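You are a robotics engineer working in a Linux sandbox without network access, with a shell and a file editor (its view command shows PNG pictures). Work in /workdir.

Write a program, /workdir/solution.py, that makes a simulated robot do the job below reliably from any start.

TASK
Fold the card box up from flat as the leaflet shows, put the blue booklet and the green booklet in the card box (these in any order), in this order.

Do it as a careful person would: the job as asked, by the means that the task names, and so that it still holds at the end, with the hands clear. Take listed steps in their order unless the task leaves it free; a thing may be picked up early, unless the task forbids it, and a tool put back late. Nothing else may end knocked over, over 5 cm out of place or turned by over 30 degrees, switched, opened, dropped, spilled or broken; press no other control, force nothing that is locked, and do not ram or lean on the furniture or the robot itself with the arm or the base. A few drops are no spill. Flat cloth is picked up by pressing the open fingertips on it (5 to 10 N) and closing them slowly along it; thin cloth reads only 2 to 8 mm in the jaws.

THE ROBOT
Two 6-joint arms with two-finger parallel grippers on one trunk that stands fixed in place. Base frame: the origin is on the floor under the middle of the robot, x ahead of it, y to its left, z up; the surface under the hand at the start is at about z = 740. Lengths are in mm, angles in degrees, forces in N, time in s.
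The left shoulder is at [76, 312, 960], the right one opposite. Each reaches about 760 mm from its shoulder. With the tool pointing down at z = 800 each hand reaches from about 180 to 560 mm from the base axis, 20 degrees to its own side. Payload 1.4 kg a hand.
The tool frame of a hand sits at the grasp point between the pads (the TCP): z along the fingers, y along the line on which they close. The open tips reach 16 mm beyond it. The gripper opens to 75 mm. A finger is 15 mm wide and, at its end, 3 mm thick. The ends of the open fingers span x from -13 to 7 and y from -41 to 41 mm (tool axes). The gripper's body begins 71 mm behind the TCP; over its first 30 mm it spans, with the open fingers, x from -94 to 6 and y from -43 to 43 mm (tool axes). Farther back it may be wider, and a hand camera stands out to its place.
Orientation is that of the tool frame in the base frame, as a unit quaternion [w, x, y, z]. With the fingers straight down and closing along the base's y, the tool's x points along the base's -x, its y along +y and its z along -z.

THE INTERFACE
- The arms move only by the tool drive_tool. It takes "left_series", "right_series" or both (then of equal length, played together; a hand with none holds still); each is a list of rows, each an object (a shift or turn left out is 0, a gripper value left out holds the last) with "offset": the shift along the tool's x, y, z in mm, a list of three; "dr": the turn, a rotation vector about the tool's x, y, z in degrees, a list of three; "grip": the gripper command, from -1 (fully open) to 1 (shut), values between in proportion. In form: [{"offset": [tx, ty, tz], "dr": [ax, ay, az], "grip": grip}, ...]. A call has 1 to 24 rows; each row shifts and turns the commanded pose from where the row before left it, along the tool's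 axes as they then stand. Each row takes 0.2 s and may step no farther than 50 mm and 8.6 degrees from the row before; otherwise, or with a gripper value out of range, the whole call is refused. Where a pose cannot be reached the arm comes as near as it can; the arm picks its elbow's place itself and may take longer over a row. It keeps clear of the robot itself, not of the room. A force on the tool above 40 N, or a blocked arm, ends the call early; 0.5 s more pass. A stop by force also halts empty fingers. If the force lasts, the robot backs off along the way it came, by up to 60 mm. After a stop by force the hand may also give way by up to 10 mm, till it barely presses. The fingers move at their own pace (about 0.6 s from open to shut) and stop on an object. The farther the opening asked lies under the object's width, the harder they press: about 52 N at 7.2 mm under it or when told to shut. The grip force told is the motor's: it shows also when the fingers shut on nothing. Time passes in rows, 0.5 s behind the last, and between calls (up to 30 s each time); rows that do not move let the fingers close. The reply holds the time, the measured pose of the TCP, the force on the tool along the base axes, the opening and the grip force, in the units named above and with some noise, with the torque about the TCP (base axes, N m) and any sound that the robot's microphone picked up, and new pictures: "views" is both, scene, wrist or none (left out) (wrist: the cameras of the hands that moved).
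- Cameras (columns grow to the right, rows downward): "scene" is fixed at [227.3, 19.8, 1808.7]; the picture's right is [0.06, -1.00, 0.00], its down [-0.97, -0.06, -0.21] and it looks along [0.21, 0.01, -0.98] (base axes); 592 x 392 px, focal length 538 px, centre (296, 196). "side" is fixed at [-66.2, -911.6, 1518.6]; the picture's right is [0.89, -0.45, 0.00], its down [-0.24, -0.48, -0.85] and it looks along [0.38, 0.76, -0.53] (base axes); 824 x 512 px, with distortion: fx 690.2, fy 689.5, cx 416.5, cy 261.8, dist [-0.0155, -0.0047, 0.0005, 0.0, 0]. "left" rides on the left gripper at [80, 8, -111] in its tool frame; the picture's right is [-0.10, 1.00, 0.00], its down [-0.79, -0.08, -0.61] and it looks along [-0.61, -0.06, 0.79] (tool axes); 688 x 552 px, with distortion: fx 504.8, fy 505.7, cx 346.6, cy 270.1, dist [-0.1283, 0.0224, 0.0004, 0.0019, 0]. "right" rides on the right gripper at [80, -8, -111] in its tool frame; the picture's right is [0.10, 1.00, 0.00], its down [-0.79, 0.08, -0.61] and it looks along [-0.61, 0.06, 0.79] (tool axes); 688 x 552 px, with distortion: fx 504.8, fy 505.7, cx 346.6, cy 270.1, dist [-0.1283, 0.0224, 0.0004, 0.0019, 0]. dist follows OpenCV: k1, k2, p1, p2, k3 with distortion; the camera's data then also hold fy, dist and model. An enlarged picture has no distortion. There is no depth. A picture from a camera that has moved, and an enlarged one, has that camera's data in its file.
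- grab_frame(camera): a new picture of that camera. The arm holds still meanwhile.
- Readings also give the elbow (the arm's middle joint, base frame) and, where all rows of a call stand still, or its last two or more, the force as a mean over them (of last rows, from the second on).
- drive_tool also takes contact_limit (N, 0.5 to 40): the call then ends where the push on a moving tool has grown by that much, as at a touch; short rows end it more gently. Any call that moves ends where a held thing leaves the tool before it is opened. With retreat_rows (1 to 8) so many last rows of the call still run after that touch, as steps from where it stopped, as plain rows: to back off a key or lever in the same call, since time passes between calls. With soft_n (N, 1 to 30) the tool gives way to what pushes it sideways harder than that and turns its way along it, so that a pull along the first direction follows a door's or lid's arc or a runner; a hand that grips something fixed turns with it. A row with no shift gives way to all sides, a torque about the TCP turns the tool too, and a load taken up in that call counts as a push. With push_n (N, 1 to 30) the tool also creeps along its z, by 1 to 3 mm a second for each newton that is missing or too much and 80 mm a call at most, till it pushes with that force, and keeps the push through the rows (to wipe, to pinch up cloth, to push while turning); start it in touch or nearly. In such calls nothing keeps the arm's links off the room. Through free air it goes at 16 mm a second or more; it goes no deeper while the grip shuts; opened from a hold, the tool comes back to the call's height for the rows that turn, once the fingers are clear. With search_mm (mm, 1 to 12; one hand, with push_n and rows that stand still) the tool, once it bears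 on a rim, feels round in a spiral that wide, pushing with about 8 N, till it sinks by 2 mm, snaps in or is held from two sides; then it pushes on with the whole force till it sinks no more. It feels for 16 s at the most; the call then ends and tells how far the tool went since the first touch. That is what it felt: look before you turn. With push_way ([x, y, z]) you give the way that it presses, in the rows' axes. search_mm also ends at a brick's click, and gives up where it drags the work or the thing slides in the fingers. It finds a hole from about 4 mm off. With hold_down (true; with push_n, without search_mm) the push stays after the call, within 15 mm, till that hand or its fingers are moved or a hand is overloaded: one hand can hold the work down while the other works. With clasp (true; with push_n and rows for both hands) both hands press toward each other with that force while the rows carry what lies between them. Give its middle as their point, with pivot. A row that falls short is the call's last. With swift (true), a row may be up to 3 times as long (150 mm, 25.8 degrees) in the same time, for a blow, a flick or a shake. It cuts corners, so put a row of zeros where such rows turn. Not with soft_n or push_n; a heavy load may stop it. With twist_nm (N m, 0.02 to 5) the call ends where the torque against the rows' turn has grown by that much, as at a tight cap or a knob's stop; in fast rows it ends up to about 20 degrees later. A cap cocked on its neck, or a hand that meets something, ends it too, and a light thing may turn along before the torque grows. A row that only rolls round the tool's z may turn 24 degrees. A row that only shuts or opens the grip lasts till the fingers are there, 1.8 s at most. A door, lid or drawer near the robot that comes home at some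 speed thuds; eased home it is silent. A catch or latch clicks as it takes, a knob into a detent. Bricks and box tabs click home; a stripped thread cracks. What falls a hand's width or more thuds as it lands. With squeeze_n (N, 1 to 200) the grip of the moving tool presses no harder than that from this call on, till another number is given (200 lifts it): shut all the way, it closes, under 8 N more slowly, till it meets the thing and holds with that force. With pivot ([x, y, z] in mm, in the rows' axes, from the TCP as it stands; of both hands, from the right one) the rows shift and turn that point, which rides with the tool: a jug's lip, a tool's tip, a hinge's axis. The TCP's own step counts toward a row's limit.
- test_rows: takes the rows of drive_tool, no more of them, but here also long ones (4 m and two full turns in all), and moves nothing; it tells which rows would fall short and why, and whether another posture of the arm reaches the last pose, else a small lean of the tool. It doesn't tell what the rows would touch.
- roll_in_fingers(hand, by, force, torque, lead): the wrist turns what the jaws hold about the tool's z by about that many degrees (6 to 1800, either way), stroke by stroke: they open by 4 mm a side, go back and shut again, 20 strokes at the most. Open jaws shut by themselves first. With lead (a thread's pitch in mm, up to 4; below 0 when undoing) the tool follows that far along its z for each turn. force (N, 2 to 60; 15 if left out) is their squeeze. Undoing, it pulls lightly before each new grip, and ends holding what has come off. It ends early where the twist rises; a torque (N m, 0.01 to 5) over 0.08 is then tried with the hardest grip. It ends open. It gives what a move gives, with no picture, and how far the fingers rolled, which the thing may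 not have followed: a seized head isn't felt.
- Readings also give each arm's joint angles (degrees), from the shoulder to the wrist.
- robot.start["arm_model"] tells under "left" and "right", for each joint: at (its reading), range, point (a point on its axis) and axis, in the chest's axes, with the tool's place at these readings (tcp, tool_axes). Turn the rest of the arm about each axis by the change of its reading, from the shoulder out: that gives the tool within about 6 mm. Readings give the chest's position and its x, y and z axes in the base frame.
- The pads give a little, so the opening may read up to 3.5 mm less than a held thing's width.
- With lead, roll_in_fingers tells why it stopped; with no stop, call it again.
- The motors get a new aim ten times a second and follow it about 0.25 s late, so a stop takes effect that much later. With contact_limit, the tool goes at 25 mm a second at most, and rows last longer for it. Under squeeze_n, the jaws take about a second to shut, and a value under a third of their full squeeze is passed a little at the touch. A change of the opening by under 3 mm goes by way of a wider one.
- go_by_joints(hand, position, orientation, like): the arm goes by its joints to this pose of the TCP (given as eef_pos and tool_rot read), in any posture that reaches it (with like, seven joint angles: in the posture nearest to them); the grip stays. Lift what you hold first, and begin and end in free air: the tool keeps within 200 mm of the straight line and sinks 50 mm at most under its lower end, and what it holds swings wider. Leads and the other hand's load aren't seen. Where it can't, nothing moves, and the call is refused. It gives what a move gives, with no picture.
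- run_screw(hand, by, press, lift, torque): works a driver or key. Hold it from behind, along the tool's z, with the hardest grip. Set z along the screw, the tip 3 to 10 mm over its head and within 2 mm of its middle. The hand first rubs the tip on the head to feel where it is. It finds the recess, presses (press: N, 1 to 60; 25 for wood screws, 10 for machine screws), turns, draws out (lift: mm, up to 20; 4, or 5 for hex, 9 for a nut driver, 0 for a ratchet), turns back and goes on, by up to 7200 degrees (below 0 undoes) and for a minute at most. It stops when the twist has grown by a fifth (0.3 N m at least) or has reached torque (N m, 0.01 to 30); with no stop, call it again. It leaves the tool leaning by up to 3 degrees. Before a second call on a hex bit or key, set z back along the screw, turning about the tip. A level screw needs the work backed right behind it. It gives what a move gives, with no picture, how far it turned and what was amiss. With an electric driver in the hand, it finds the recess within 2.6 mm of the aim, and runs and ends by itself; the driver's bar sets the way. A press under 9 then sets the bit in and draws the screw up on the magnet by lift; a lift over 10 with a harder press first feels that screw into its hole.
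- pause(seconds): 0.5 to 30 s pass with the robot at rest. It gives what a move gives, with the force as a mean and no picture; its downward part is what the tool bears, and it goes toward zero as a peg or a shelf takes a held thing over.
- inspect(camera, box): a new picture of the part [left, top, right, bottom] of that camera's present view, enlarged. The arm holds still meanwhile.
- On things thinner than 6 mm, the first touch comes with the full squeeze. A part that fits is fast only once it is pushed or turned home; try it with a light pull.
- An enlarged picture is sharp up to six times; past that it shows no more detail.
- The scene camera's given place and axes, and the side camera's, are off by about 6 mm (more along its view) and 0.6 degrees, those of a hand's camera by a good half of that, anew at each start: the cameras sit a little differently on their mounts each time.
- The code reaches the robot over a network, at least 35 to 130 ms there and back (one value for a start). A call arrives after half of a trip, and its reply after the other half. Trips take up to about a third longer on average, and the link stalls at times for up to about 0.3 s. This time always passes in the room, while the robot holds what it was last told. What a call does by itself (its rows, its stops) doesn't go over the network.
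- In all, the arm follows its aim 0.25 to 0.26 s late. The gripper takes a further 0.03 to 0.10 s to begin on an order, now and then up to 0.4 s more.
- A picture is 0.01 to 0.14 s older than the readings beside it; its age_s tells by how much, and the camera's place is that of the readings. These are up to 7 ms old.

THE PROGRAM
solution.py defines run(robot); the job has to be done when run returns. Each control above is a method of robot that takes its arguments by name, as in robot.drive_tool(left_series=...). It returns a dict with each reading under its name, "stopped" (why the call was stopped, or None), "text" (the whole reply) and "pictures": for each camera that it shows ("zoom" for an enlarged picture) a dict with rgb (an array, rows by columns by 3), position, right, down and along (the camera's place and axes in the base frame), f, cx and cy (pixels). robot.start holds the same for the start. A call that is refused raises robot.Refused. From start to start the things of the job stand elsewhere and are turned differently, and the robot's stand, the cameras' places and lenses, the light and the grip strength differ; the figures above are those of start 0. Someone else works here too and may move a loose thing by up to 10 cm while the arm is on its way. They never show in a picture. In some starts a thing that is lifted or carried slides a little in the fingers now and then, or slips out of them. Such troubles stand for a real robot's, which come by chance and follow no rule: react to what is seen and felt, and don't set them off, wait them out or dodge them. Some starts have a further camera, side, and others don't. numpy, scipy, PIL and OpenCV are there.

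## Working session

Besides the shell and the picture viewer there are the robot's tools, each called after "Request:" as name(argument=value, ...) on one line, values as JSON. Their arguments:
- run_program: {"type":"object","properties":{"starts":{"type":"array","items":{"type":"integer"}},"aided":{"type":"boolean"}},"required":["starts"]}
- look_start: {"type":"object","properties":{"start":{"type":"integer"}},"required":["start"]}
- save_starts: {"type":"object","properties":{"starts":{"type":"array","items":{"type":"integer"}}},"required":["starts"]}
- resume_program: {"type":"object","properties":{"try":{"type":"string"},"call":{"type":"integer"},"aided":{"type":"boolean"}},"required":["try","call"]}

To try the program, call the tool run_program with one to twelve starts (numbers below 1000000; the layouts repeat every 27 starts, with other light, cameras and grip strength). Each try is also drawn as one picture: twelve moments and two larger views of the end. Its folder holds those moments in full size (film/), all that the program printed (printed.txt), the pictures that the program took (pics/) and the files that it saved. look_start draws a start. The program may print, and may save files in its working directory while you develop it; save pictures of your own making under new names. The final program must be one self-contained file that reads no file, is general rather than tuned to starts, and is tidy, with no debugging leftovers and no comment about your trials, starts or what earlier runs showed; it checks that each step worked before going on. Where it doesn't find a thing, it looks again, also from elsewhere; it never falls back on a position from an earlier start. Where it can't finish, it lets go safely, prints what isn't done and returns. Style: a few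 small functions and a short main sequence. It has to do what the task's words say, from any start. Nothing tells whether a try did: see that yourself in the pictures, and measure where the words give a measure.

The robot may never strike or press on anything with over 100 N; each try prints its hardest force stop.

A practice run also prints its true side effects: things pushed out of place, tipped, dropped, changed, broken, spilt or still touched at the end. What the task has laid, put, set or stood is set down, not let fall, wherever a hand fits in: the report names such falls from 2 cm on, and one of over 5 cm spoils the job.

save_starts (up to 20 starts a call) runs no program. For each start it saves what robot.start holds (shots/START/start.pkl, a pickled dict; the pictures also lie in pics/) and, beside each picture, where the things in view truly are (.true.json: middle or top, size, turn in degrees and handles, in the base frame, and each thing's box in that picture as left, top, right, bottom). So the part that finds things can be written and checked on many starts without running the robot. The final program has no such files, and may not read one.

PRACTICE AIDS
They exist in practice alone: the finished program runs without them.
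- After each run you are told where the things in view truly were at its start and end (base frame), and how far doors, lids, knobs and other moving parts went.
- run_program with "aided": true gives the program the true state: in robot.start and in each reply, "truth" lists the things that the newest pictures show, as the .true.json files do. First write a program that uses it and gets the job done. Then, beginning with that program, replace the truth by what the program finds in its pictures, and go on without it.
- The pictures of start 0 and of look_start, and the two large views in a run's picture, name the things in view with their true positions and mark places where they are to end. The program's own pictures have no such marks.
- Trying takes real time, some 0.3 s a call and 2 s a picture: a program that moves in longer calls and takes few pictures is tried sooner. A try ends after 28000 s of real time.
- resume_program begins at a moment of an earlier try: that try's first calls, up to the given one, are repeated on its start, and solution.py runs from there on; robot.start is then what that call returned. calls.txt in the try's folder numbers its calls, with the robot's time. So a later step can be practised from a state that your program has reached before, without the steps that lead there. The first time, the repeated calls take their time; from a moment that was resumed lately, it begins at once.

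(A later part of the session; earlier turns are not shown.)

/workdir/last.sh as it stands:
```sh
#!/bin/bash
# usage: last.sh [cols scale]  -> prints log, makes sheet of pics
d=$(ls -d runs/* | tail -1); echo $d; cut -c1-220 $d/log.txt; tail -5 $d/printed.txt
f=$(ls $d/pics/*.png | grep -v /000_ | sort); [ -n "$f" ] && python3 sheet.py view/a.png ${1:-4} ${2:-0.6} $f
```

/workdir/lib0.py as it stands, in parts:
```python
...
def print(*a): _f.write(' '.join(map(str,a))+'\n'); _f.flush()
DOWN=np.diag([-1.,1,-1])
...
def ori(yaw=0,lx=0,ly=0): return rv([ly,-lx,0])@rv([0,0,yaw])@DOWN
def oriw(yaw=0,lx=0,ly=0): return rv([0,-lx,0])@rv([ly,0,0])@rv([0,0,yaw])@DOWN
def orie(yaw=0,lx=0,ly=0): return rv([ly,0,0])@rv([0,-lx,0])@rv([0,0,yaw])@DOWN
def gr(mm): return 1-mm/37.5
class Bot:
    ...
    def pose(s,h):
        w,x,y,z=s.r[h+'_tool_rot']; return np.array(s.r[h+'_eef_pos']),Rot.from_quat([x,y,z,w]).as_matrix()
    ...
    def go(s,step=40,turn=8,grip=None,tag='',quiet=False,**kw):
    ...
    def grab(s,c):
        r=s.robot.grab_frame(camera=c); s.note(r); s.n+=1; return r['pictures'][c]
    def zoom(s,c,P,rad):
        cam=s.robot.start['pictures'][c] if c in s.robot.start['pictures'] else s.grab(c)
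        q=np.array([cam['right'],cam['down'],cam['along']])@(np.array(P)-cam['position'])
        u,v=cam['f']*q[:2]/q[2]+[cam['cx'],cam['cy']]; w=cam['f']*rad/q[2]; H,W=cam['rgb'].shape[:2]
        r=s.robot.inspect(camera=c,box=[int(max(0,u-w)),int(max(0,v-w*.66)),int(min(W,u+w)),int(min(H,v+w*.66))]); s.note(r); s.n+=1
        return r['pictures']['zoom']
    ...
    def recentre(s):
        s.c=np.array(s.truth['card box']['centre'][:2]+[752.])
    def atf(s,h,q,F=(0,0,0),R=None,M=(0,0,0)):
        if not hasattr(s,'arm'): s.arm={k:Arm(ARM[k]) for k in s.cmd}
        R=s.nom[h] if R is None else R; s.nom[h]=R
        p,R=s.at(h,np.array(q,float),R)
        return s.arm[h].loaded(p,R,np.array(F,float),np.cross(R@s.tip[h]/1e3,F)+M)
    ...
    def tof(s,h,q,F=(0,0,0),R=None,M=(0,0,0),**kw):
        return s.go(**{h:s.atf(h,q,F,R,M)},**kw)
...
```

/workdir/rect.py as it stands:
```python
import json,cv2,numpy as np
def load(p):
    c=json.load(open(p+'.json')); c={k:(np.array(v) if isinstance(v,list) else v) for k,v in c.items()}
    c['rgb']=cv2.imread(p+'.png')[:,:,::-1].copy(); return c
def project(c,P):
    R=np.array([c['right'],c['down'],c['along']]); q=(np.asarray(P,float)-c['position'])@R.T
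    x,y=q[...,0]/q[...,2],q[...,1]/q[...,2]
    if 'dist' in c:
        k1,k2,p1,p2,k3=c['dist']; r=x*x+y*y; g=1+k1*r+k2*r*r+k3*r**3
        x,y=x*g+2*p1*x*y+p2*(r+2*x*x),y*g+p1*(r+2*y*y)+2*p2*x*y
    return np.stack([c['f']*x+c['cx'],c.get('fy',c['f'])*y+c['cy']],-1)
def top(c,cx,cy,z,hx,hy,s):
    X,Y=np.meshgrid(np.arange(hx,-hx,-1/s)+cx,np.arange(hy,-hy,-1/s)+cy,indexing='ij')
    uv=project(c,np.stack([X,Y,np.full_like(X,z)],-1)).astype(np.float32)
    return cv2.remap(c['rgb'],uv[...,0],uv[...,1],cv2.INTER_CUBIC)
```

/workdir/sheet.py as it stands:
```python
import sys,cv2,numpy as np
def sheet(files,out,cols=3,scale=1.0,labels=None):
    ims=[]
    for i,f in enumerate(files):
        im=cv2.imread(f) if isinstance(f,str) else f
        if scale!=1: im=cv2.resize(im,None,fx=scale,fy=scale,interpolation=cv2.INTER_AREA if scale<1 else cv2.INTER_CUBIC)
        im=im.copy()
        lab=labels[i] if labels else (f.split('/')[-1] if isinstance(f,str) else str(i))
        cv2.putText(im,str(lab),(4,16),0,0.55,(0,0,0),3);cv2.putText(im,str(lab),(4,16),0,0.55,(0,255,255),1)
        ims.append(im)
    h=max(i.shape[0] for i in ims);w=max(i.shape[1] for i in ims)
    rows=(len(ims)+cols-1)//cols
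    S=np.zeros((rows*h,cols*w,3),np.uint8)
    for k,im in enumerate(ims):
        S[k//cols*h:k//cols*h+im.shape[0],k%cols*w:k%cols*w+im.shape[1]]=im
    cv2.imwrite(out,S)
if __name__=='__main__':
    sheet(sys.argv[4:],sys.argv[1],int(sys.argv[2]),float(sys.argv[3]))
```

Request:
resume_program(try="015_start0", call=8, aided=true)

```text
start 0: the program ran to its end; ended at 71 s after 26 calls; force stops 0; side effects: order box is still touched; picture: runs/017_start0/film.png
truly, at the start (base frame, mm): card box middle [465.0, 30.0, 753.0], turned -91.0 degrees; blue booklet middle [439.0, 358.0, 763.0], turned 36.0 degrees; card box inside top [469.0, 30.0, 755.0], turned -91.0 degrees; green booklet middle [462.0, -293.0, 763.0], turned -82.0 degrees; card box right front ear middle [379.0, -86.0, 753.0], turned to 0.0 degrees (shut 90.0, open 0.0); card box right wall top middle [463.0, -115.0, 753.0], turned to 0.0 degrees (shut 90.0, open 0.0); card box right inner wall middle [463.0, -142.0, 753.0], turned to 0.0 degrees (shut 90.0, open 0.0); card box right outer wall middle [463.0, -87.0, 753.0], turned to 0.0 degrees (shut 90.0, open 0.0); card box front wall middle [379.0, 31.0, 753.0], turned to 0.0 degrees (shut 90.0, open 0.0); blue work board middle [455.0, 30.0, 746.0], turned -91.0 degrees; card box right back ear middle [548.0, -88.0, 753.0], turned to 0.0 degrees (shut 90.0, open 0.0); card box left front ear middle [382.0, 148.0, 753.0], turned to 0.0 degrees (shut 90.0, open 0.0); card box back wall middle [550.0, 29.0, 753.0], turned to 0.0 degrees (shut 90.0, open 0.0); card box left outer wall middle [466.0, 148.0, 753.0], turned to 0.0 degrees (shut 90.0, open 0.0); card box left wall top middle [467.0, 175.0, 753.0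], turned to 0.0 degrees (shut 90.0, open 0.0); card box left inner wall middle [467.0, 202.0, 753.0], turned to 0.0 degrees (shut 90.0, open 0.0)
truly, at the end (base frame, mm): card box middle [401.0, 27.0, 753.0], turned -80.0 degrees; blue booklet middle [439.0, 358.0, 763.0], turned 36.0 degrees; card box inside top [405.0, 28.0, 755.0], turned -80.0 degrees; green booklet middle [462.0, -293.0, 763.0], turned -82.0 degrees; card box front wall middle [319.0, 12.0, 762.0], turned to 21.2 degrees (shut 90.0, open 0.0); card box left outer wall middle [380.0, 143.0, 754.0], turned to 0.5 degrees (shut 90.0, open 0.0); blue work board middle [455.0, 30.0, 746.0], turned -91.0 degrees; card box right front ear middle [341.0, -102.0, 762.0], turned to 0.0 degrees (shut 90.0, open 0.0); card box left front ear middle [299.0, 127.0, 762.0], turned to 0.0 degrees (shut 90.0, open 0.0); card box left wall top middle [376.0, 170.0, 754.0], turned to 0.0 degrees (shut 90.0, open 0.0); card box back wall middle [486.0, 42.0, 754.0], turned to 0.1 degrees (shut 90.0, open 0.0); card box left back ear middle [463.0, 157.0, 754.0], turned to 0.7 degrees (shut 90.0, open 0.0); card box left inner wall middle [371.0, 196.0, 754.0], turned to -0.0 degrees (shut 90.0, open 0.0); card box right outer wall middle [422.0, -88.0, 753.0], turned to 0.0 degrees (shut 90.0, open 0.0); card box right wall top middle [427.0, -115.0, 753.0], turned to -0.0 degrees (shut 90.0, open 0.0); card box right inner wall middle [432.0, -142.0, 753.0], turned to -0.0 degrees (shut 90.0, open 0.0)
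truly, parts that move: card box right front ear turns from 90 (shut) to 0 (open) degrees: 0 at the start, 0 to 0 on the way, 0 at the end; card box right wall top turns from 90 (shut) to 0 (open) degrees: 0 at the start, 0 to 0 on the way, -0 at the end; card box right inner wall turns from 90 (shut) to 0 (open) degrees: 0 at the start, 0 to 0 on the way, -0 at the end; card box right outer wall turns from 90 (shut) to 0 (open) degrees: 0 at the start, 0 to 0 on the way, 0 at the end; card box front wall turns from 90 (shut) to 0 (open) degrees: 0 at the start, 0 to 46 on the way, 21.2 at the end; card box right back ear turns from 90 (shut) to 0 (open) degrees: 0 at the start, 0 to 0.1 on the way, 0.1 at the end; card box left front ear turns from 90 (shut) to 0 (open) degrees: 0 at the start, 0 to 0 on the way, 0 at the end; card box back wall turns from 90 (shut) to 0 (open) degrees: 0 at the start, 0 to 0.1 on the way, 0.1 at the end
```

```bash
cd /workdir && ./last.sh 3 0.7
```

```text
runs/017_start0
[380 29 752]
3 down r [-125 -68 2] e [0 2 2] F [0 0 2] op 50   box 1 0 1 y-1 t0
4 in r [-107 -66 3] e [-21 -1 -11] F [-5 -1 4] op 50   box 1 0 1 y-1 t0
7 up 3 r [-104 -68 7] e [-27 -9 -23] F [-3 0 -2] op 50  fw=4 box 3 0 1 y0 t0
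      M [0.0, 0.11, 0.08] 4.0
9 up 8 r [-96 -73 13] e [-30 -21 -33] F [-4 -2 -4] op 50  fw=10 box 8 0 1 y3 t0
      M [-0.02, 0.05, 0.11] 10.5
11 up 15 r [-89 -77 19] e [-31 -29 -41] F [-3 -2 -5] op 50  fw=16 box 13 -1 2 y5 t0
      M [-0.14, 0.1, 0.08] 16.3
13 up 25 r [-86 -77 25] e [-32 -28 -43] F [-2 -1 -6] op 50  fw=23 box 13 -1 2 y5 t0
      M [-0.07, 0.0, 0.08] 23.7
15 up 35 r [-84 -77 31] e [-31 -25 -40] F [-2 -2 -6] op 50  fw=30 box 14 -1 2 y6 t0
      M [-0.09, 0.02, 0.07] 30.9
17 up 50 r [-75 -78 39] e [-29 -24 -38] F [-2 -1 -5] op 50  low=0 fw=41 lbe=0 box 16 -2 2 y7 t1
      M [-0.05, -0.03, 0.02] 41.0
19 up 65 r [-67 -82 43] e [-29 -23 -37] F [-3 -1 -5] op 50  low=0 fw=45 lbe=0 box 20 -2 3 y9 t1
      M [-0.05, 0.01, 0.05] 45.9
22 rest r [-104 -67 39] e [2 3 2] F [1 1 1] op 50  fw=21 lbe=0 box 21 -2 1 y10 t0
      M [-0.03, 0.01, 0.01] 21.3
23 20s r [-105 -67 39] e [2 3 2] F [1 0 0] op 50  fw=21 lbe=0 box 21 -2 1 y10 t0
      M [0.03, -0.01, 0.01] 21.2
```

View /workdir/view/a.png

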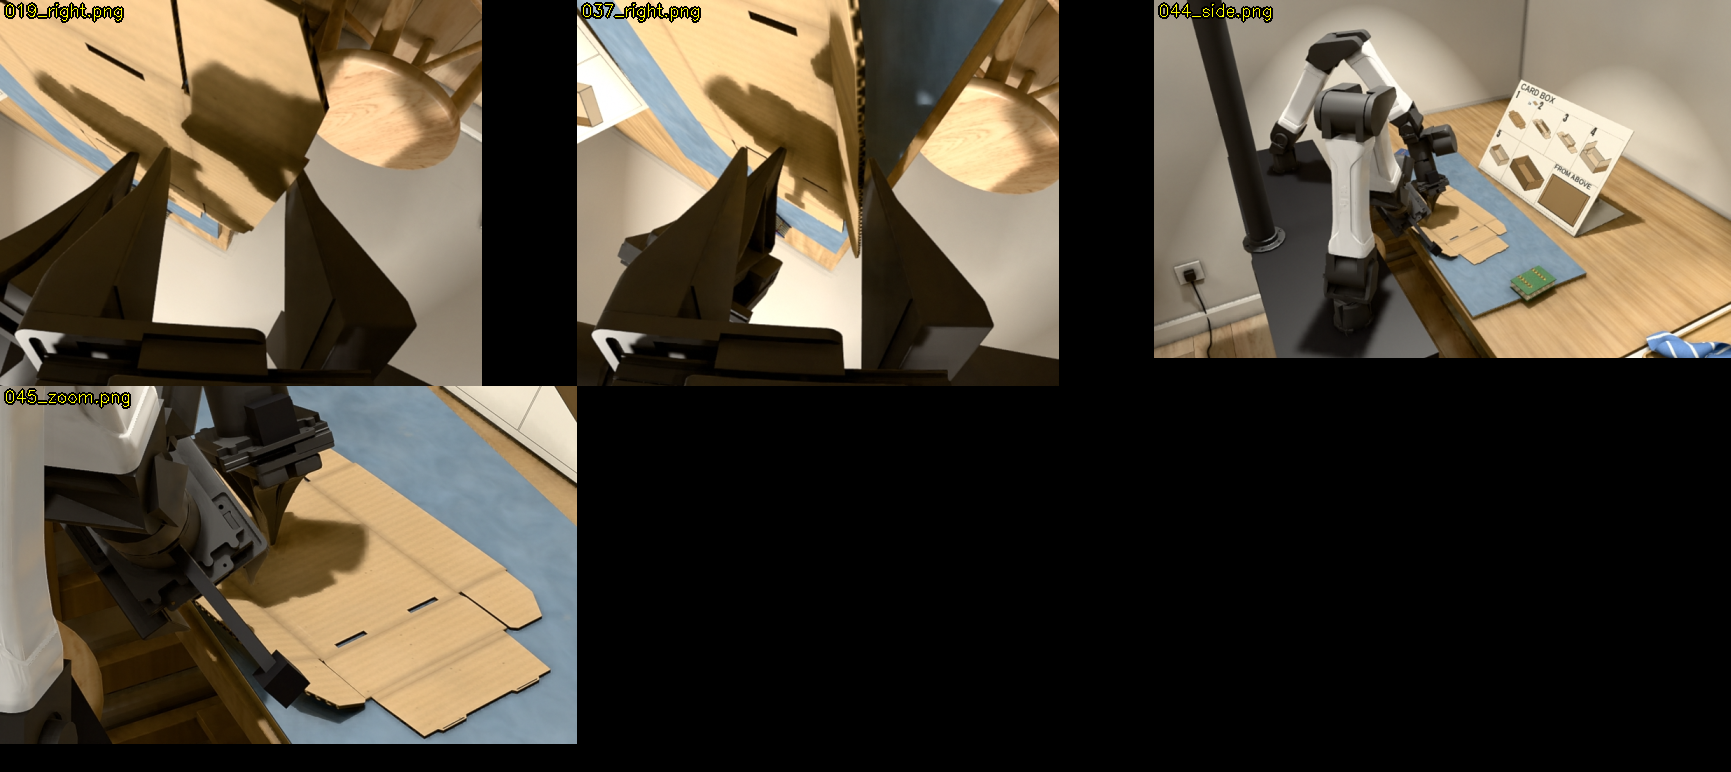

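```bash
cd /workdir
sed -n 1,30p fit0.py; python3 - <<'E'
import json,glob
for s in range(27):
    T={}
    for f in glob.glob(f'/workdir/shots/{s}/pics/*.true.json'):
        d=json.load(open(f))
        for t in (d if isinstance(d,list) else d.get('things',d)):
            T[t['name']]=t
    c=T['card box']['centre']
    print(s,c,T['card box']['yaw'],[ (round(T[n]['centre'][0]-c[0]),round(T[n]['centre'][1]-c[1]),T[n]['centre'][2],round(T[n]['yaw'])) for n in ('blue booklet','green booklet') if n in T])
E
cat > e11.py <<'E'
def run(robot):
    b=Bot(robot); c=b.c
    b.go(left=([400,120,950],ori(-90,0,-45)),right=([350,-20,1000],DOWN),grip=1,quiet=True)
    cam=b.grab('left')
    p,R=b.pose('right')
    b.zoom('left',p,60); b.zoom('left',p+R@[0,0,8],20)
    b.go(left=([400,300,950],DOWN),right=(c+[0,-190,60],ori(90,0,25)),grip=-1,quiet=True)
    b.grab('right')
E
sed -i "s/cam=s.robot.start\['pictures'\]\[c\] if c in s.robot.start\['pictures'\] else s.grab(c)/cam=s.robot.start['pictures'][c] if c in s.robot.start['pictures'] and c in ('side','scene') else s.grab(c)/" lib0.py
cat lib0.py e11.py > solution.py
```

```text
import numpy as np,cv2,pickle,sys
from scipy.spatial.transform import Rotation as Rot
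from scipy.optimize import least_squares
from scipy.ndimage import map_coordinates
from rect import project,load
np.set_printoptions(precision=1,suppress=True,linewidth=200)
Q=[(109.7,0),(109.7,90.1),(107.2,90.1),(105.5,122),(92,147),(69.3,147),(65,143),(63,141.3),(59,141.3),(56,194),(45,194),(43,197.3),(23,197.3),(21,194),(0,194)]
def outline():
    q=np.array(Q,float); h=np.r_[q,q[::-1][1:]*[-1,1]]; o=np.r_[h,-h[1:]]
    polys=[o]+[np.array([(19.5,84.4),(19.5,89.2),(45.6,89.2),(45.6,84.4),(19.5,84.4)])[::sx*sy]*[sx,sy] for sx in(1,-1) for sy in (1,-1)]
    P=[];N=[]
    for o in polys:
        for a,b in zip(o[:-1],o[1:]):
            L=np.linalg.norm(b-a)
            if L<4.5: continue
            t=(b-a)/L
            for s in np.linspace(2,L-2,int(L/3)): P.append(a+t*s);N.append([t[1],-t[0]])
    return np.array(P),np.array(N)
OP,ON=outline()
def moved(c,x,pv):
    d=dict(c); R=Rot.from_rotvec(np.radians(x[3:])).as_matrix()
    d['position']=R@(c['position']-pv)+pv+x[:3]
    for k in('right','down','along'): d[k]=R@c[k]
    return d
def fit(c,ctr,yaw,pv,draw=None,prior=(8,8,8,4,4,4)):
    im=cv2.GaussianBlur(c['rgb'].astype(np.float32),(0,0),1.0); s=(im[...,0]-im[...,2])/(im.sum(2)+10); v=im.max(2)
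    Rz=Rot.from_euler('z',yaw,degrees=True).as_matrix()
    N=np.c_[ON,0*ON[:,0]]@Rz.T; P=np.c_[OP,0*OP[:,0]]@Rz.T+[ctr[0],ctr[1],755]
    x=np.zeros(6)
    for rng in (70,50,30,16,8,5,4):
0 [465.0, 30.0, 753.0] -91.0 [(-26, 328, 763.0, 36), (-3, -323, 763.0, -82)]
1 [516.0, 90.0, 753.0] -90.0 [(75, 278, 763.0, -37), (26, -301, 763.0, 53)]
2 [416.0, 18.0, 753.0] -90.0 [(56, 302, 763.0, -59), (-19, -347, 762.0, 54)]
3 [458.0, 95.0, 753.0] -90.0 [(-36, 271, 763.0, -167), (-25, -340, 763.0, -86)]
4 [457.0, 6.0, 753.0] -90.0 [(-5, 335, 763.0, 35), (-88, -277, 763.0, -13)]
5 [512.0, 23.0, 753.0] -90.0 [(78, 280, 763.0, -4), (-45, -264, 763.0, -26)]
6 [406.0, 104.0, 753.0] -90.0 [(-24, 359, 760.0, 69), (28, -318, 763.0, 42)]
7 [312.0, 24.0, 753.0] -91.0 [(52, 337, 763.0, -62), (-26, -337, 763.0, 176)]
8 [416.0, 20.0, 753.0] -89.0 [(22, 264, 763.0, -76), (-96, -254, 763.0, 131)]
9 [421.0, 20.0, 753.0] -90.0 [(-2, 336, 763.0, 74), (-54, -331, 763.0, 91)]
10 [462.0, 23.0, 753.0] -90.0 [(42, 318, 763.0, -124), (-60, -283, 763.0, 87)]
11 [419.0, 9.0, 753.0] -90.0 [(65, 264, 763.0, 151), (17, -255, 763.0, -66)]
12 [416.0, 41.0, 753.0] -90.0 [(23, 323, 763.0, -132), (-106, -284, 763.0, 154)]
13 [421.0, 71.0, 753.0] -90.0 [(10, 369, 759.0, -136), (-78, -321, 763.0, -110)]
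14 [417.0, 10.0, 753.0] -91.0 [(66, 344, 762.0, 148), (4, -297, 763.0, -85)]
15 [467.0, 28.0, 753.0] -91.0 [(28, 288, 763.0, 145), (-94, -286, 763.0, 65)]
16 [412.0, 23.0, 753.0] -90.0 [(-34, 367, 759.0, -132), (49, -360, 760.0, 13)]
17 [367.0, 65.0, 753.0] -91.0 [(75, 304, 763.0, 94), (64, -330, 763.0, -131)]
18 [421.0, -13.0, 753.0] -90.0 [(39, 270, 763.0, -30), (-101, -267, 763.0, 20)]
19 [512.0, 23.0, 753.0] -90.0 [(-74, 308, 763.0, -152), (49, -357, 759.0, -96)]
20 [412.0, -15.0, 753.0] -90.0 [(-40, 327, 763.0, 129), (56, -305, 763.0, 126)]
21 [412.0, 60.0, 753.0] -90.0 [(75, 326, 763.0, 174), (-104, -289, 763.0, 145)]
22 [412.0, 23.0, 753.0] -90.0 [(58, 316, 763.0, -42), (46, -289, 763.0, 7)]
23 [418.0, 30.0, 753.0] -90.0 [(9, 376, 758.0, 125), (76, -301, 763.0, -39)]
24 [466.0, -28.0, 753.0] -89.0 [(32, 291, 763.0, -12), (-29, -310, 763.0, 73)]
25 [370.0, -12.0, 753.0] -90.0 [(-41, 256, 763.0, 21), (-53, -302, 763.0, -141)]
26 [473.0, 29.0, 753.0] -90.0 [(-84, 339, 763.0, -86), (-74, -311, 763.0, 118)]
```

Request:
run_program(starts=[2], aided=true)

```text
start 2: the program ran to its end; ended at 3 s after 8 calls; force stops 0; side effects: none; picture: runs/018_start2/film.png
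truly, at the start (base frame, mm): card box middle [416.0, 18.0, 753.0], turned -90.0 degrees; blue booklet middle [472.0, 320.0, 763.0], turned -59.0 degrees; card box inside top [420.0, 18.0, 755.0], turned -90.0 degrees; green booklet middle [397.0, -329.0, 762.0], turned 54.0 degrees; card box right front ear middle [332.0, -100.0, 753.0], turned to 0.0 degrees (shut 90.0, open 0.0); card box left front ear middle [331.0, 134.0, 753.0], turned to 0.0 degrees (shut 90.0, open 0.0); card box right outer wall middle [417.0, -100.0, 753.0], turned to 0.0 degrees (shut 90.0, open 0.0); card box right wall top middle [417.0, -127.0, 753.0], turned to 0.0 degrees (shut 90.0, open 0.0); card box front wall middle [330.0, 17.0, 753.0], turned to -0.0 degrees (shut 90.0, open 0.0); card box left outer wall middle [415.0, 135.0, 753.0], turned to 0.0 degrees (shut 90.0, open 0.0); card box left wall top middle [415.0, 163.0, 753.0], turned to 0.0 degrees (shut 90.0, open 0.0); card box right inner wall middle [417.0, -154.0, 753.0], turned to 0.0 degrees (shut 90.0, open 0.0); card box left inner wall middle [415.0, 189.0, 753.0], turned to 0.0 degrees (shut 90.0, open 0.0); blue work board middle [406.0, 18.0, 746.0], turned -90.0 degrees; card box right back ear middle [501.0, -99.0, 753.0], turned to 0.0 degrees (shut 90.0, open 0.0); card box left back ear middle [500.0, 135.0, 753.0], turned to 0.0 degrees (shut 90.0, open 0.0)
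truly, at the end (base frame, mm): card box middle [416.0, 18.0, 753.0], turned -90.0 degrees; blue booklet middle [472.0, 320.0, 763.0], turned -59.0 degrees; card box inside top [420.0, 18.0, 755.0], turned -90.0 degrees; green booklet middle [397.0, -329.0, 762.0], turned 54.0 degrees; card box right front ear middle [332.0, -100.0, 753.0], turned to 0.0 degrees (shut 90.0, open 0.0); card box right outer wall middle [417.0, -100.0, 753.0], turned to 0.0 degrees (shut 90.0, open 0.0); card box right wall top middle [417.0, -127.0, 753.0], turned to 0.0 degrees (shut 90.0, open 0.0); card box right inner wall middle [417.0, -154.0, 753.0], turned to 0.0 degrees (shut 90.0, open 0.0); card box right back ear middle [501.0, -99.0, 753.0], turned to 0.0 degrees (shut 90.0, open 0.0); card box front wall middle [330.0, 17.0, 753.0], turned to -0.0 degrees (shut 90.0, open 0.0); blue work board middle [406.0, 18.0, 746.0], turned -90.0 degrees; card box back wall middle [502.0, 18.0, 753.0], turned to -0.0 degrees (shut 90.0, open 0.0); card box left front ear middle [331.0, 134.0, 753.0], turned to 0.0 degrees (shut 90.0, open 0.0); card box left outer wall middle [415.0, 135.0, 753.0], turned to 0.0 degrees (shut 90.0, open 0.0); card box left wall top middle [415.0, 163.0, 753.0], turned to 0.0 degrees (shut 90.0, open 0.0); card box left inner wall middle [415.0, 189.0, 753.0], turned to 0.0 degrees (shut 90.0, open 0.0)
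truly, parts that move: card box right front ear turns from 90 (shut) to 0 (open) degrees: 0 at the start, 0 to 0 on the way, 0 at the end; card box left front ear turns from 90 (shut) to 0 (open) degrees: 0 at the start, 0 to 0 on the way, 0 at the end; card box right outer wall turns from 90 (shut) to 0 (open) degrees: 0 at the start, 0 to 0 on the way, 0 at the end; card box right wall top turns from 90 (shut) to 0 (open) degrees: 0 at the start, 0 to 0 on the way, 0 at the end; card box front wall turns from 90 (shut) to 0 (open) degrees: -0 at the start, -0 to -0 on the way, -0 at the end; card box left outer wall turns from 90 (shut) to 0 (open) degrees: 0 at the start, 0 to 0 on the way, 0 at the end; card box left wall top turns from 90 (shut) to 0 (open) degrees: 0 at the start, 0 to 0 on the way, 0 at the end; card box right inner wall turns from 90 (shut) to 0 (open) degrees: 0 at the start, 0 to 0 on the way, 0 at the end
```

```bash
cd /workdir && ./last.sh 3 0.8
```

```text
runs/018_start2
   NOTE right hand out of reach, approached as far as the arm can: row 3 (row 3: joint 4 at its end (1 is at the shoulder); short by 23.0 mm and 0.0 degrees)
   NOTE left hand out of reach, approached as far as the arm can: row 6 (row 6: joint 4 at its end (1 is at the shoulder); short by 15.0 mm and 8.0 degrees)
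```

View /workdir/view/a.png

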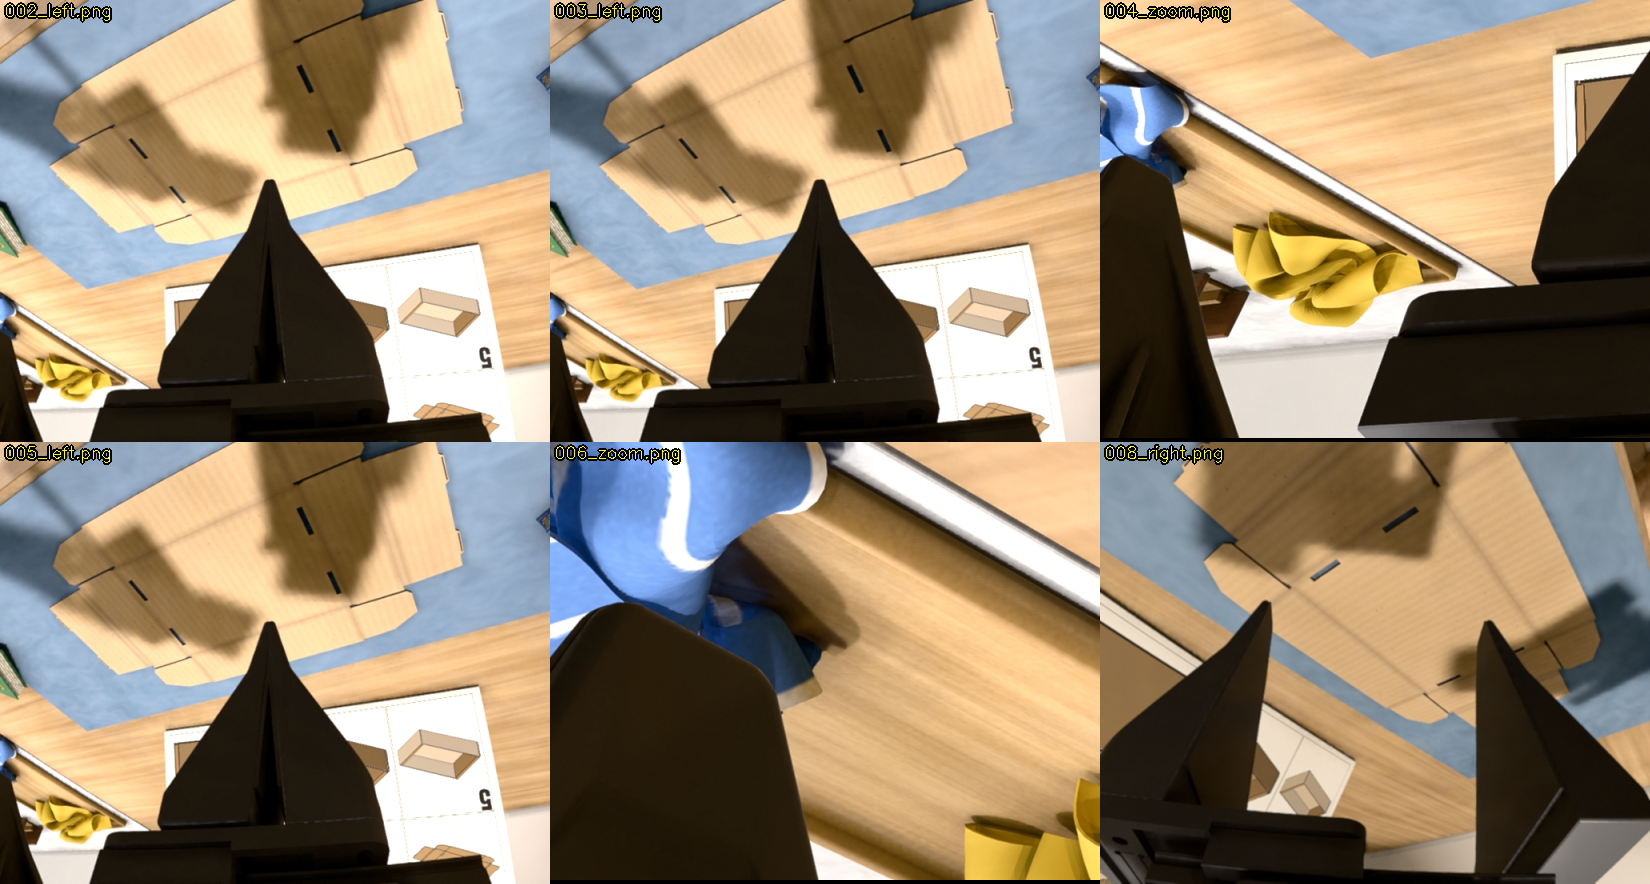

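```bash
cd /workdir
cat > e12.py <<'E'
def run(robot):
    b=Bot(robot); c=b.c
    b.tip['right']=np.array([-3,0,16])
    b.go(right=(c+[30,-220,100],orie(90,0,25)),grip=gr(44),quiet=True)
    for ly in (25,10,0,40):
        b.recentre()
        R=orie(90,0,ly)
        b.tof('right',[33,-215,15],R=R,quiet=True,grip=gr(44)); b.tof('right',[33,-215,0],F=[0,0,-3],step=4,tag='down ly %d'%ly)
        b.tof('right',[33,-192,0],F=[0,1,-3],step=4,tag='in')
        b.go(right=[b.cmd['right']]*8,grip=1,squeeze_n=12,tag='shut')
        b.grab('right')
        b.tof('right',[33,-190,40],step=5,tag='lift'); print(b.truth['card box right inner wall']['centre'])
        b.tof('right',[33,-200,3],step=5,quiet=True)
        b.tof('right',[33,-220,20],step=5,quiet=True,grip=gr(44))
E
cat lib0.py e12.py > solution.py
```

```text
(no output)
```

Request:
run_program(starts=[2], aided=true)

```text
start 2: the program ran to its end; ended at 68 s after 33 calls; force stops 0; side effects: none; picture: runs/019_start2/film.png
truly, at the start (base frame, mm): card box middle [416.0, 18.0, 753.0], turned -90.0 degrees; blue booklet middle [472.0, 320.0, 763.0], turned -59.0 degrees; card box inside top [420.0, 18.0, 755.0], turned -90.0 degrees; green booklet middle [397.0, -329.0, 762.0], turned 54.0 degrees; card box right front ear middle [332.0, -100.0, 753.0], turned to 0.0 degrees (shut 90.0, open 0.0); card box left front ear middle [331.0, 134.0, 753.0], turned to 0.0 degrees (shut 90.0, open 0.0); card box right outer wall middle [417.0, -100.0, 753.0], turned to 0.0 degrees (shut 90.0, open 0.0); card box right wall top middle [417.0, -127.0, 753.0], turned to 0.0 degrees (shut 90.0, open 0.0); card box front wall middle [330.0, 17.0, 753.0], turned to -0.0 degrees (shut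 90.0, open 0.0); card box left outer wall middle [415.0, 135.0, 753.0], turned to 0.0 degrees (shut 90.0, open 0.0); card box left wall top middle [415.0, 163.0, 753.0], turned to 0.0 degrees (shut 90.0, open 0.0); card box right inner wall middle [417.0, -154.0, 753.0], turned to 0.0 degrees (shut 90.0, open 0.0); card box left inner wall middle [415.0, 189.0, 753.0], turned to 0.0 degrees (shut 90.0, open 0.0); blue work board middle [406.0, 18.0, 746.0], turned -90.0 degrees; card box right back ear middle [501.0, -99.0, 753.0], turned to 0.0 degrees (shut 90.0, open 0.0); card box left back ear middle [500.0, 135.0, 753.0], turned to 0.0 degrees (shut 90.0, open 0.0)
truly, at the end (base frame, mm): card box middle [409.0, 44.0, 754.0], turned -90.0 degrees; blue booklet middle [472.0, 320.0, 763.0], turned -59.0 degrees; card box inside top [413.0, 44.0, 755.0], turned -90.0 degrees; green booklet middle [397.0, -329.0, 762.0], turned 54.0 degrees; card box right inner wall middle [409.0, -127.0, 754.0], turned to -0.0 degrees (shut 90.0, open 0.0); card box right wall top middle [409.0, -101.0, 754.0], turned to -0.0 degrees (shut 90.0, open 0.0); card box right outer wall middle [409.0, -73.0, 754.0], turned to 0.0 degrees (shut 90.0, open 0.0); card box right back ear middle [493.0, -73.0, 754.0], turned to 0.0 degrees (shut 90.0, open 0.0); card box right front ear middle [324.0, -72.0, 754.0], turned to 0.0 degrees (shut 90.0, open 0.0); blue work board middle [406.0, 18.0, 746.0], turned -90.0 degrees; card box left front ear middle [325.0, 161.0, 753.0], turned to 0.0 degrees (shut 90.0, open 0.0); card box front wall middle [323.0, 45.0, 754.0], turned to -0.0 degrees (shut 90.0, open 0.0); card box left outer wall middle [409.0, 162.0, 754.0], turned to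 0.0 degrees (shut 90.0, open 0.0); card box back wall middle [495.0, 44.0, 754.0], turned to 0.0 degrees (shut 90.0, open 0.0); card box left wall top middle [409.0, 189.0, 754.0], turned to -0.0 degrees (shut 90.0, open 0.0); card box left inner wall middle [409.0, 216.0, 754.0], turned to -0.0 degrees (shut 90.0, open 0.0)
truly, parts that move: card box right front ear turns from 90 (shut) to 0 (open) degrees: 0 at the start, 0 to 0 on the way, 0 at the end; card box left front ear turns from 90 (shut) to 0 (open) degrees: 0 at the start, 0 to 0 on the way, 0 at the end; card box right outer wall turns from 90 (shut) to 0 (open) degrees: 0 at the start, 0 to 0.1 on the way, 0 at the end; card box right wall top turns from 90 (shut) to 0 (open) degrees: 0 at the start, -0.1 to 0 on the way, -0 at the end; card box front wall turns from 90 (shut) to 0 (open) degrees: -0 at the start, -0 to -0 on the way, -0 at the end; card box left outer wall turns from 90 (shut) to 0 (open) degrees: 0 at the start, 0 to 0 on the way, 0 at the end; card box left wall top turns from 90 (shut) to 0 (open) degrees: 0 at the start, 0 to 0 on the way, -0 at the end; card box right inner wall turns from 90 (shut) to 0 (open) degrees: 0 at the start, -0.1 to 0 on the way, -0 at the end
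```

```bash
cd /workdir && ./last.sh 2 1
```

```text
runs/019_start2
3 down ly 25 r [29 -216 3] e [3 2 10] F [3 1 6] op 44   box 0 0 1 y0 t0
4 in r [31 -203 3] e [4 -12 10] F [-2 -3 5] op 44   box 0 0 1 y0 t0
5 shut r [28 -192 3] e [2 -2 10] F [0 -2 6] op 1   box 1 1 2 y1 t0
7 lift r [31 -191 37] e [-2 -1 -3] F [0 0 -2] op 0   box 1 1 2 y1 t0
[420.0, -153.0, 754.0]
11 down ly 10 r [30 -216 0] e [3 1 7] F [1 0 4] op 45   box 0 0 2 y1 t0
12 in r [28 -198 0] e [0 -10 7] F [1 -2 2] op 44   box 0 0 2 y1 t0
13 shut r [25 -193 0] e [-3 -5 7] F [0 -2 4] op 0   box -5 9 1 y-1 t0
15 lift r [33 -190 37] e [0 0 -3] F [-2 -1 0] op 0   box -5 10 1 y0 t0
[411.0, -143.0, 754.0]
19 down ly 0 r [31 -215 -1] e [3 0 6] F [2 0 3] op 45   box 0 0 1 y0 t0
20 in r [29 -197 -1] e [-1 -10 6] F [0 0 2] op 45   box 0 3 1 y0 t0
21 shut r [32 -190 -1] e [2 -3 7] F [0 -1 2] op 0   box -4 14 2 y-1 t0
23 lift r [31 -190 38] e [-2 0 -2] F [-2 -1 -2] op 0   box -4 14 1 y-1 t0
[406.0, -129.0, 754.0]
27 down ly 40 r [31 -216 6] e [4 4 14] F [-2 -1 6] op 44   box 0 0 1 y-1 t0
28 in r [35 -194 6] e [9 -2 14] F [-1 -1 5] op 44   box 0 0 1 y-1 t0
29 shut r [29 -192 5] e [3 1 13] F [-2 -1 5] op 0   box 1 1 2 y0 t0
31 lift r [32 -192 38] e [-1 -2 -2] F [2 0 0] op 0   box 1 1 2 y0 t0
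[409.0, -127.0, 754.0]
```

View /workdir/view/a.png

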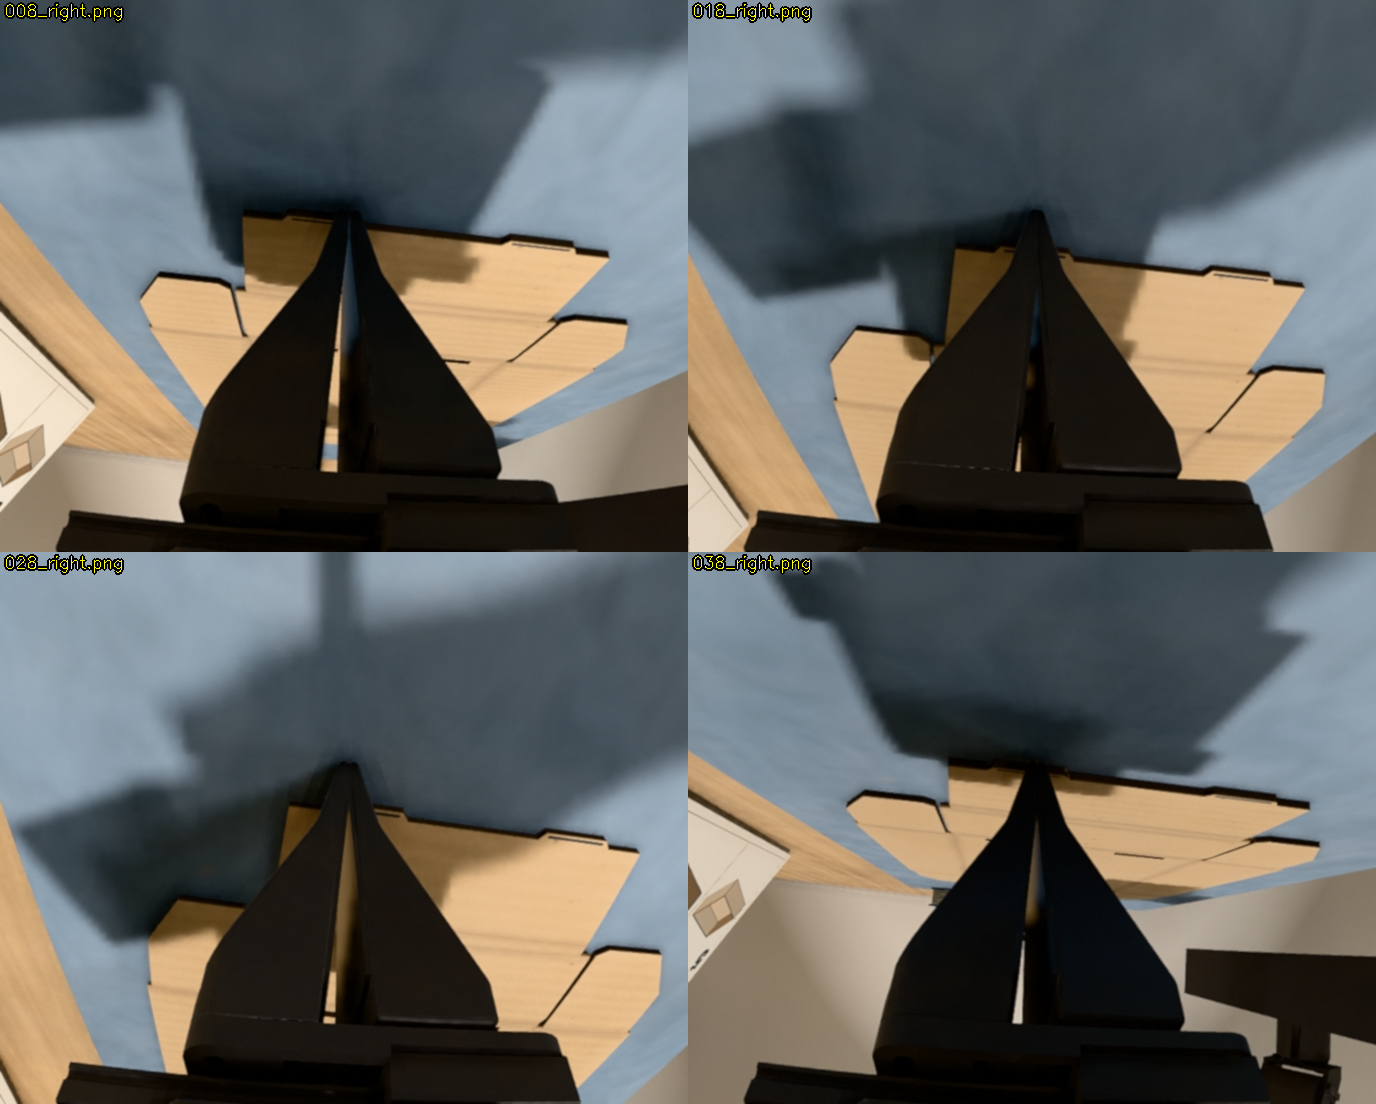

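```bash
cd /workdir
cat > e13.py <<'E'
def run(robot):
    b=Bot(robot); c=b.c
    b.tip['left']=np.array([5,0,16]); b.tip['right']=np.array([0,-37.5,16])
    R=orie(0,0,10); X=-81
    b.go(left=b.atf('left',[X,40,80],R=oriw(-90,0,-30)),right=b.atf('right',[X,-165,80],R=R),quiet=True)
    b.tof('left',[X,40,15],grip=1,quiet=True); b.tof('left',[X,40,3],step=4,quiet=True); b.tof('left',[X,40,3],F=[0,0,-15],step=5)
    b.tof('right',[X,-162,15],quiet=True,grip=-1); b.tof('right',[X,-160,0],F=[0,0,-1.5],step=4,tag='down')
    b.tof('right',[X,-147,0],F=[0,4,-1.5],step=4,tag='in')
    b.grab('right')
    for a in (0,8,16,24,32,40,48):
        r=np.radians(a); rad=np.array([0,-np.cos(r),np.sin(r)]); t=np.array([0,np.sin(r),np.cos(r)])
        b.tof('right',[X,-90,1]+57*rad,F=-4*rad+t*min(1.4,a/16),step=4,tag='a %d'%a)
    b.grab('right')
    b.tof('right',[X,-165,45],step=8,tag='off')
    b.grab('right')
E
cat lib0.py e13.py > solution.py
```

```text
(no output)
```

Request:
run_program(starts=[2], aided=true)

```text
start 2: the program ran to its end; ended at 22 s after 18 calls; force stops 0; side effects: order box front is still touched; picture: runs/020_start2/film.png
truly, at the start (base frame, mm): card box middle [416.0, 18.0, 753.0], turned -90.0 degrees; blue booklet middle [472.0, 320.0, 763.0], turned -59.0 degrees; card box inside top [420.0, 18.0, 755.0], turned -90.0 degrees; green booklet middle [397.0, -329.0, 762.0], turned 54.0 degrees; card box right front ear middle [332.0, -100.0, 753.0], turned to 0.0 degrees (shut 90.0, open 0.0); card box left front ear middle [331.0, 134.0, 753.0], turned to 0.0 degrees (shut 90.0, open 0.0); card box right outer wall middle [417.0, -100.0, 753.0], turned to 0.0 degrees (shut 90.0, open 0.0); card box right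 wall top middle [417.0, -127.0, 753.0], turned to 0.0 degrees (shut 90.0, open 0.0); card box front wall middle [330.0, 17.0, 753.0], turned to -0.0 degrees (shut 90.0, open 0.0); card box left outer wall middle [415.0, 135.0, 753.0], turned to 0.0 degrees (shut 90.0, open 0.0); card box left wall top middle [415.0, 163.0, 753.0], turned to 0.0 degrees (shut 90.0, open 0.0); card box right inner wall middle [417.0, -154.0, 753.0], turned to 0.0 degrees (shut 90.0, open 0.0); card box left inner wall middle [415.0, 189.0, 753.0], turned to 0.0 degrees (shut 90.0, open 0.0); blue work board middle [406.0, 18.0, 746.0], turned -90.0 degrees; card box right back ear middle [501.0, -99.0, 753.0], turned to 0.0 degrees (shut 90.0, open 0.0); card box left back ear middle [500.0, 135.0, 753.0], turned to 0.0 degrees (shut 90.0, open 0.0)
truly, at the end (base frame, mm): card box middle [416.0, 18.0, 754.0], turned -90.0 degrees; blue booklet middle [472.0, 320.0, 763.0], turned -59.0 degrees; card box inside top [420.0, 18.0, 755.0], turned -90.0 degrees; green booklet middle [397.0, -329.0, 762.0], turned 54.0 degrees; card box front wall middle [330.0, 17.0, 753.0], turned to 0.0 degrees (shut 90.0, open 0.0); card box right front ear middle [332.0, -99.0, 753.0], turned to 0.0 degrees (shut 90.0, open 0.0); card box left front ear middle [331.0, 134.0, 754.0], turned to 0.1 degrees (shut 90.0, open 0.0); blue work board middle [406.0, 18.0, 746.0], turned -90.0 degrees; card box right outer wall middle [417.0, -100.0, 754.0], turned to -0.0 degrees (shut 90.0, open 0.0); card box left outer wall middle [415.0, 135.0, 754.0], turned to 0.0 degrees (shut 90.0, open 0.0); card box right wall top middle [417.0, -127.0, 754.0], turned to -0.0 degrees (shut 90.0, open 0.0); card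 box right inner wall middle [417.0, -154.0, 754.0], turned to -0.0 degrees (shut 90.0, open 0.0); card box left wall top middle [415.0, 163.0, 754.0], turned to -0.0 degrees (shut 90.0, open 0.0); card box left inner wall middle [415.0, 190.0, 754.0], turned to -0.0 degrees (shut 90.0, open 0.0); card box back wall middle [502.0, 18.0, 754.0], turned to -0.0 degrees (shut 90.0, open 0.0); card box left back ear middle [500.0, 135.0, 754.0], turned to -0.0 degrees (shut 90.0, open 0.0)
truly, parts that move: card box right front ear turns from 90 (shut) to 0 (open) degrees: 0 at the start, 0 to 5.2 on the way, 0 at the end; card box left front ear turns from 90 (shut) to 0 (open) degrees: 0 at the start, 0 to 0.1 on the way, 0.1 at the end; card box right outer wall turns from 90 (shut) to 0 (open) degrees: 0 at the start, 0 to 0 on the way, -0 at the end; card box right wall top turns from 90 (shut) to 0 (open) degrees: 0 at the start, 0 to 0 on the way, -0 at the end; card box front wall turns from 90 (shut) to 0 (open) degrees: -0 at the start, -0 to -0 on the way, 0 at the end; card box left outer wall turns from 90 (shut) to 0 (open) degrees: 0 at the start, 0 to 0 on the way, 0 at the end; card box left wall top turns from 90 (shut) to 0 (open) degrees: 0 at the start, 0 to 0 on the way, -0 at the end; card box right inner wall turns from 90 (shut) to 0 (open) degrees: 0 at the start, 0 to 0 on the way, -0 at the end
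```

```bash
cd /workdir && ./last.sh 3 0.8
```

```text
runs/020_start2
4  l [-82 42 3] e [34 -34 32] F [-2 1 15] op 0   box 0 0 2 y0 t0
6 down r [-80 -161 0] e [2 0 3] F [0 0 2] op 75   box 0 0 2 y0 t0
7 in r [-81 -146 1] e [-6 -20 -3] F [-2 -5 2] op 75   box 0 0 2 y0 t0
9 a 0 r [-81 -146 1] e [-6 -21 -6] F [0 -5 0] op 75   box 0 0 2 y0 t0
10 a 8 r [-81 -146 6] e [-7 -21 -9] F [0 -4 -1] op 75  rfe=5 box 0 0 2 y0 t0
11 a 16 r [-79 -132 16] e [-5 -11 -6] F [0 -1 -1] op 75   box 0 0 2 y0 t0
12 a 24 r [-74 -119 25] e [0 -2 -3] F [-2 -1 0] op 75   box 0 0 2 y0 t0
13 a 32 r [-75 -117 30] e [-1 -2 -3] F [1 0 -1] op 75   box 0 0 2 y0 t0
14 a 40 r [-75 -113 36] e [0 -2 -3] F [-3 -2 -1] op 75   box 0 0 2 y0 t0
15 a 48 r [-76 -110 40] e [-1 -3 -3] F [0 0 -1] op 75   box 0 0 2 y0 t0
17 off r [-81 -164 44] e [0 1 -1] F [2 1 -1] op 75   box 0 0 2 y0 t0
```

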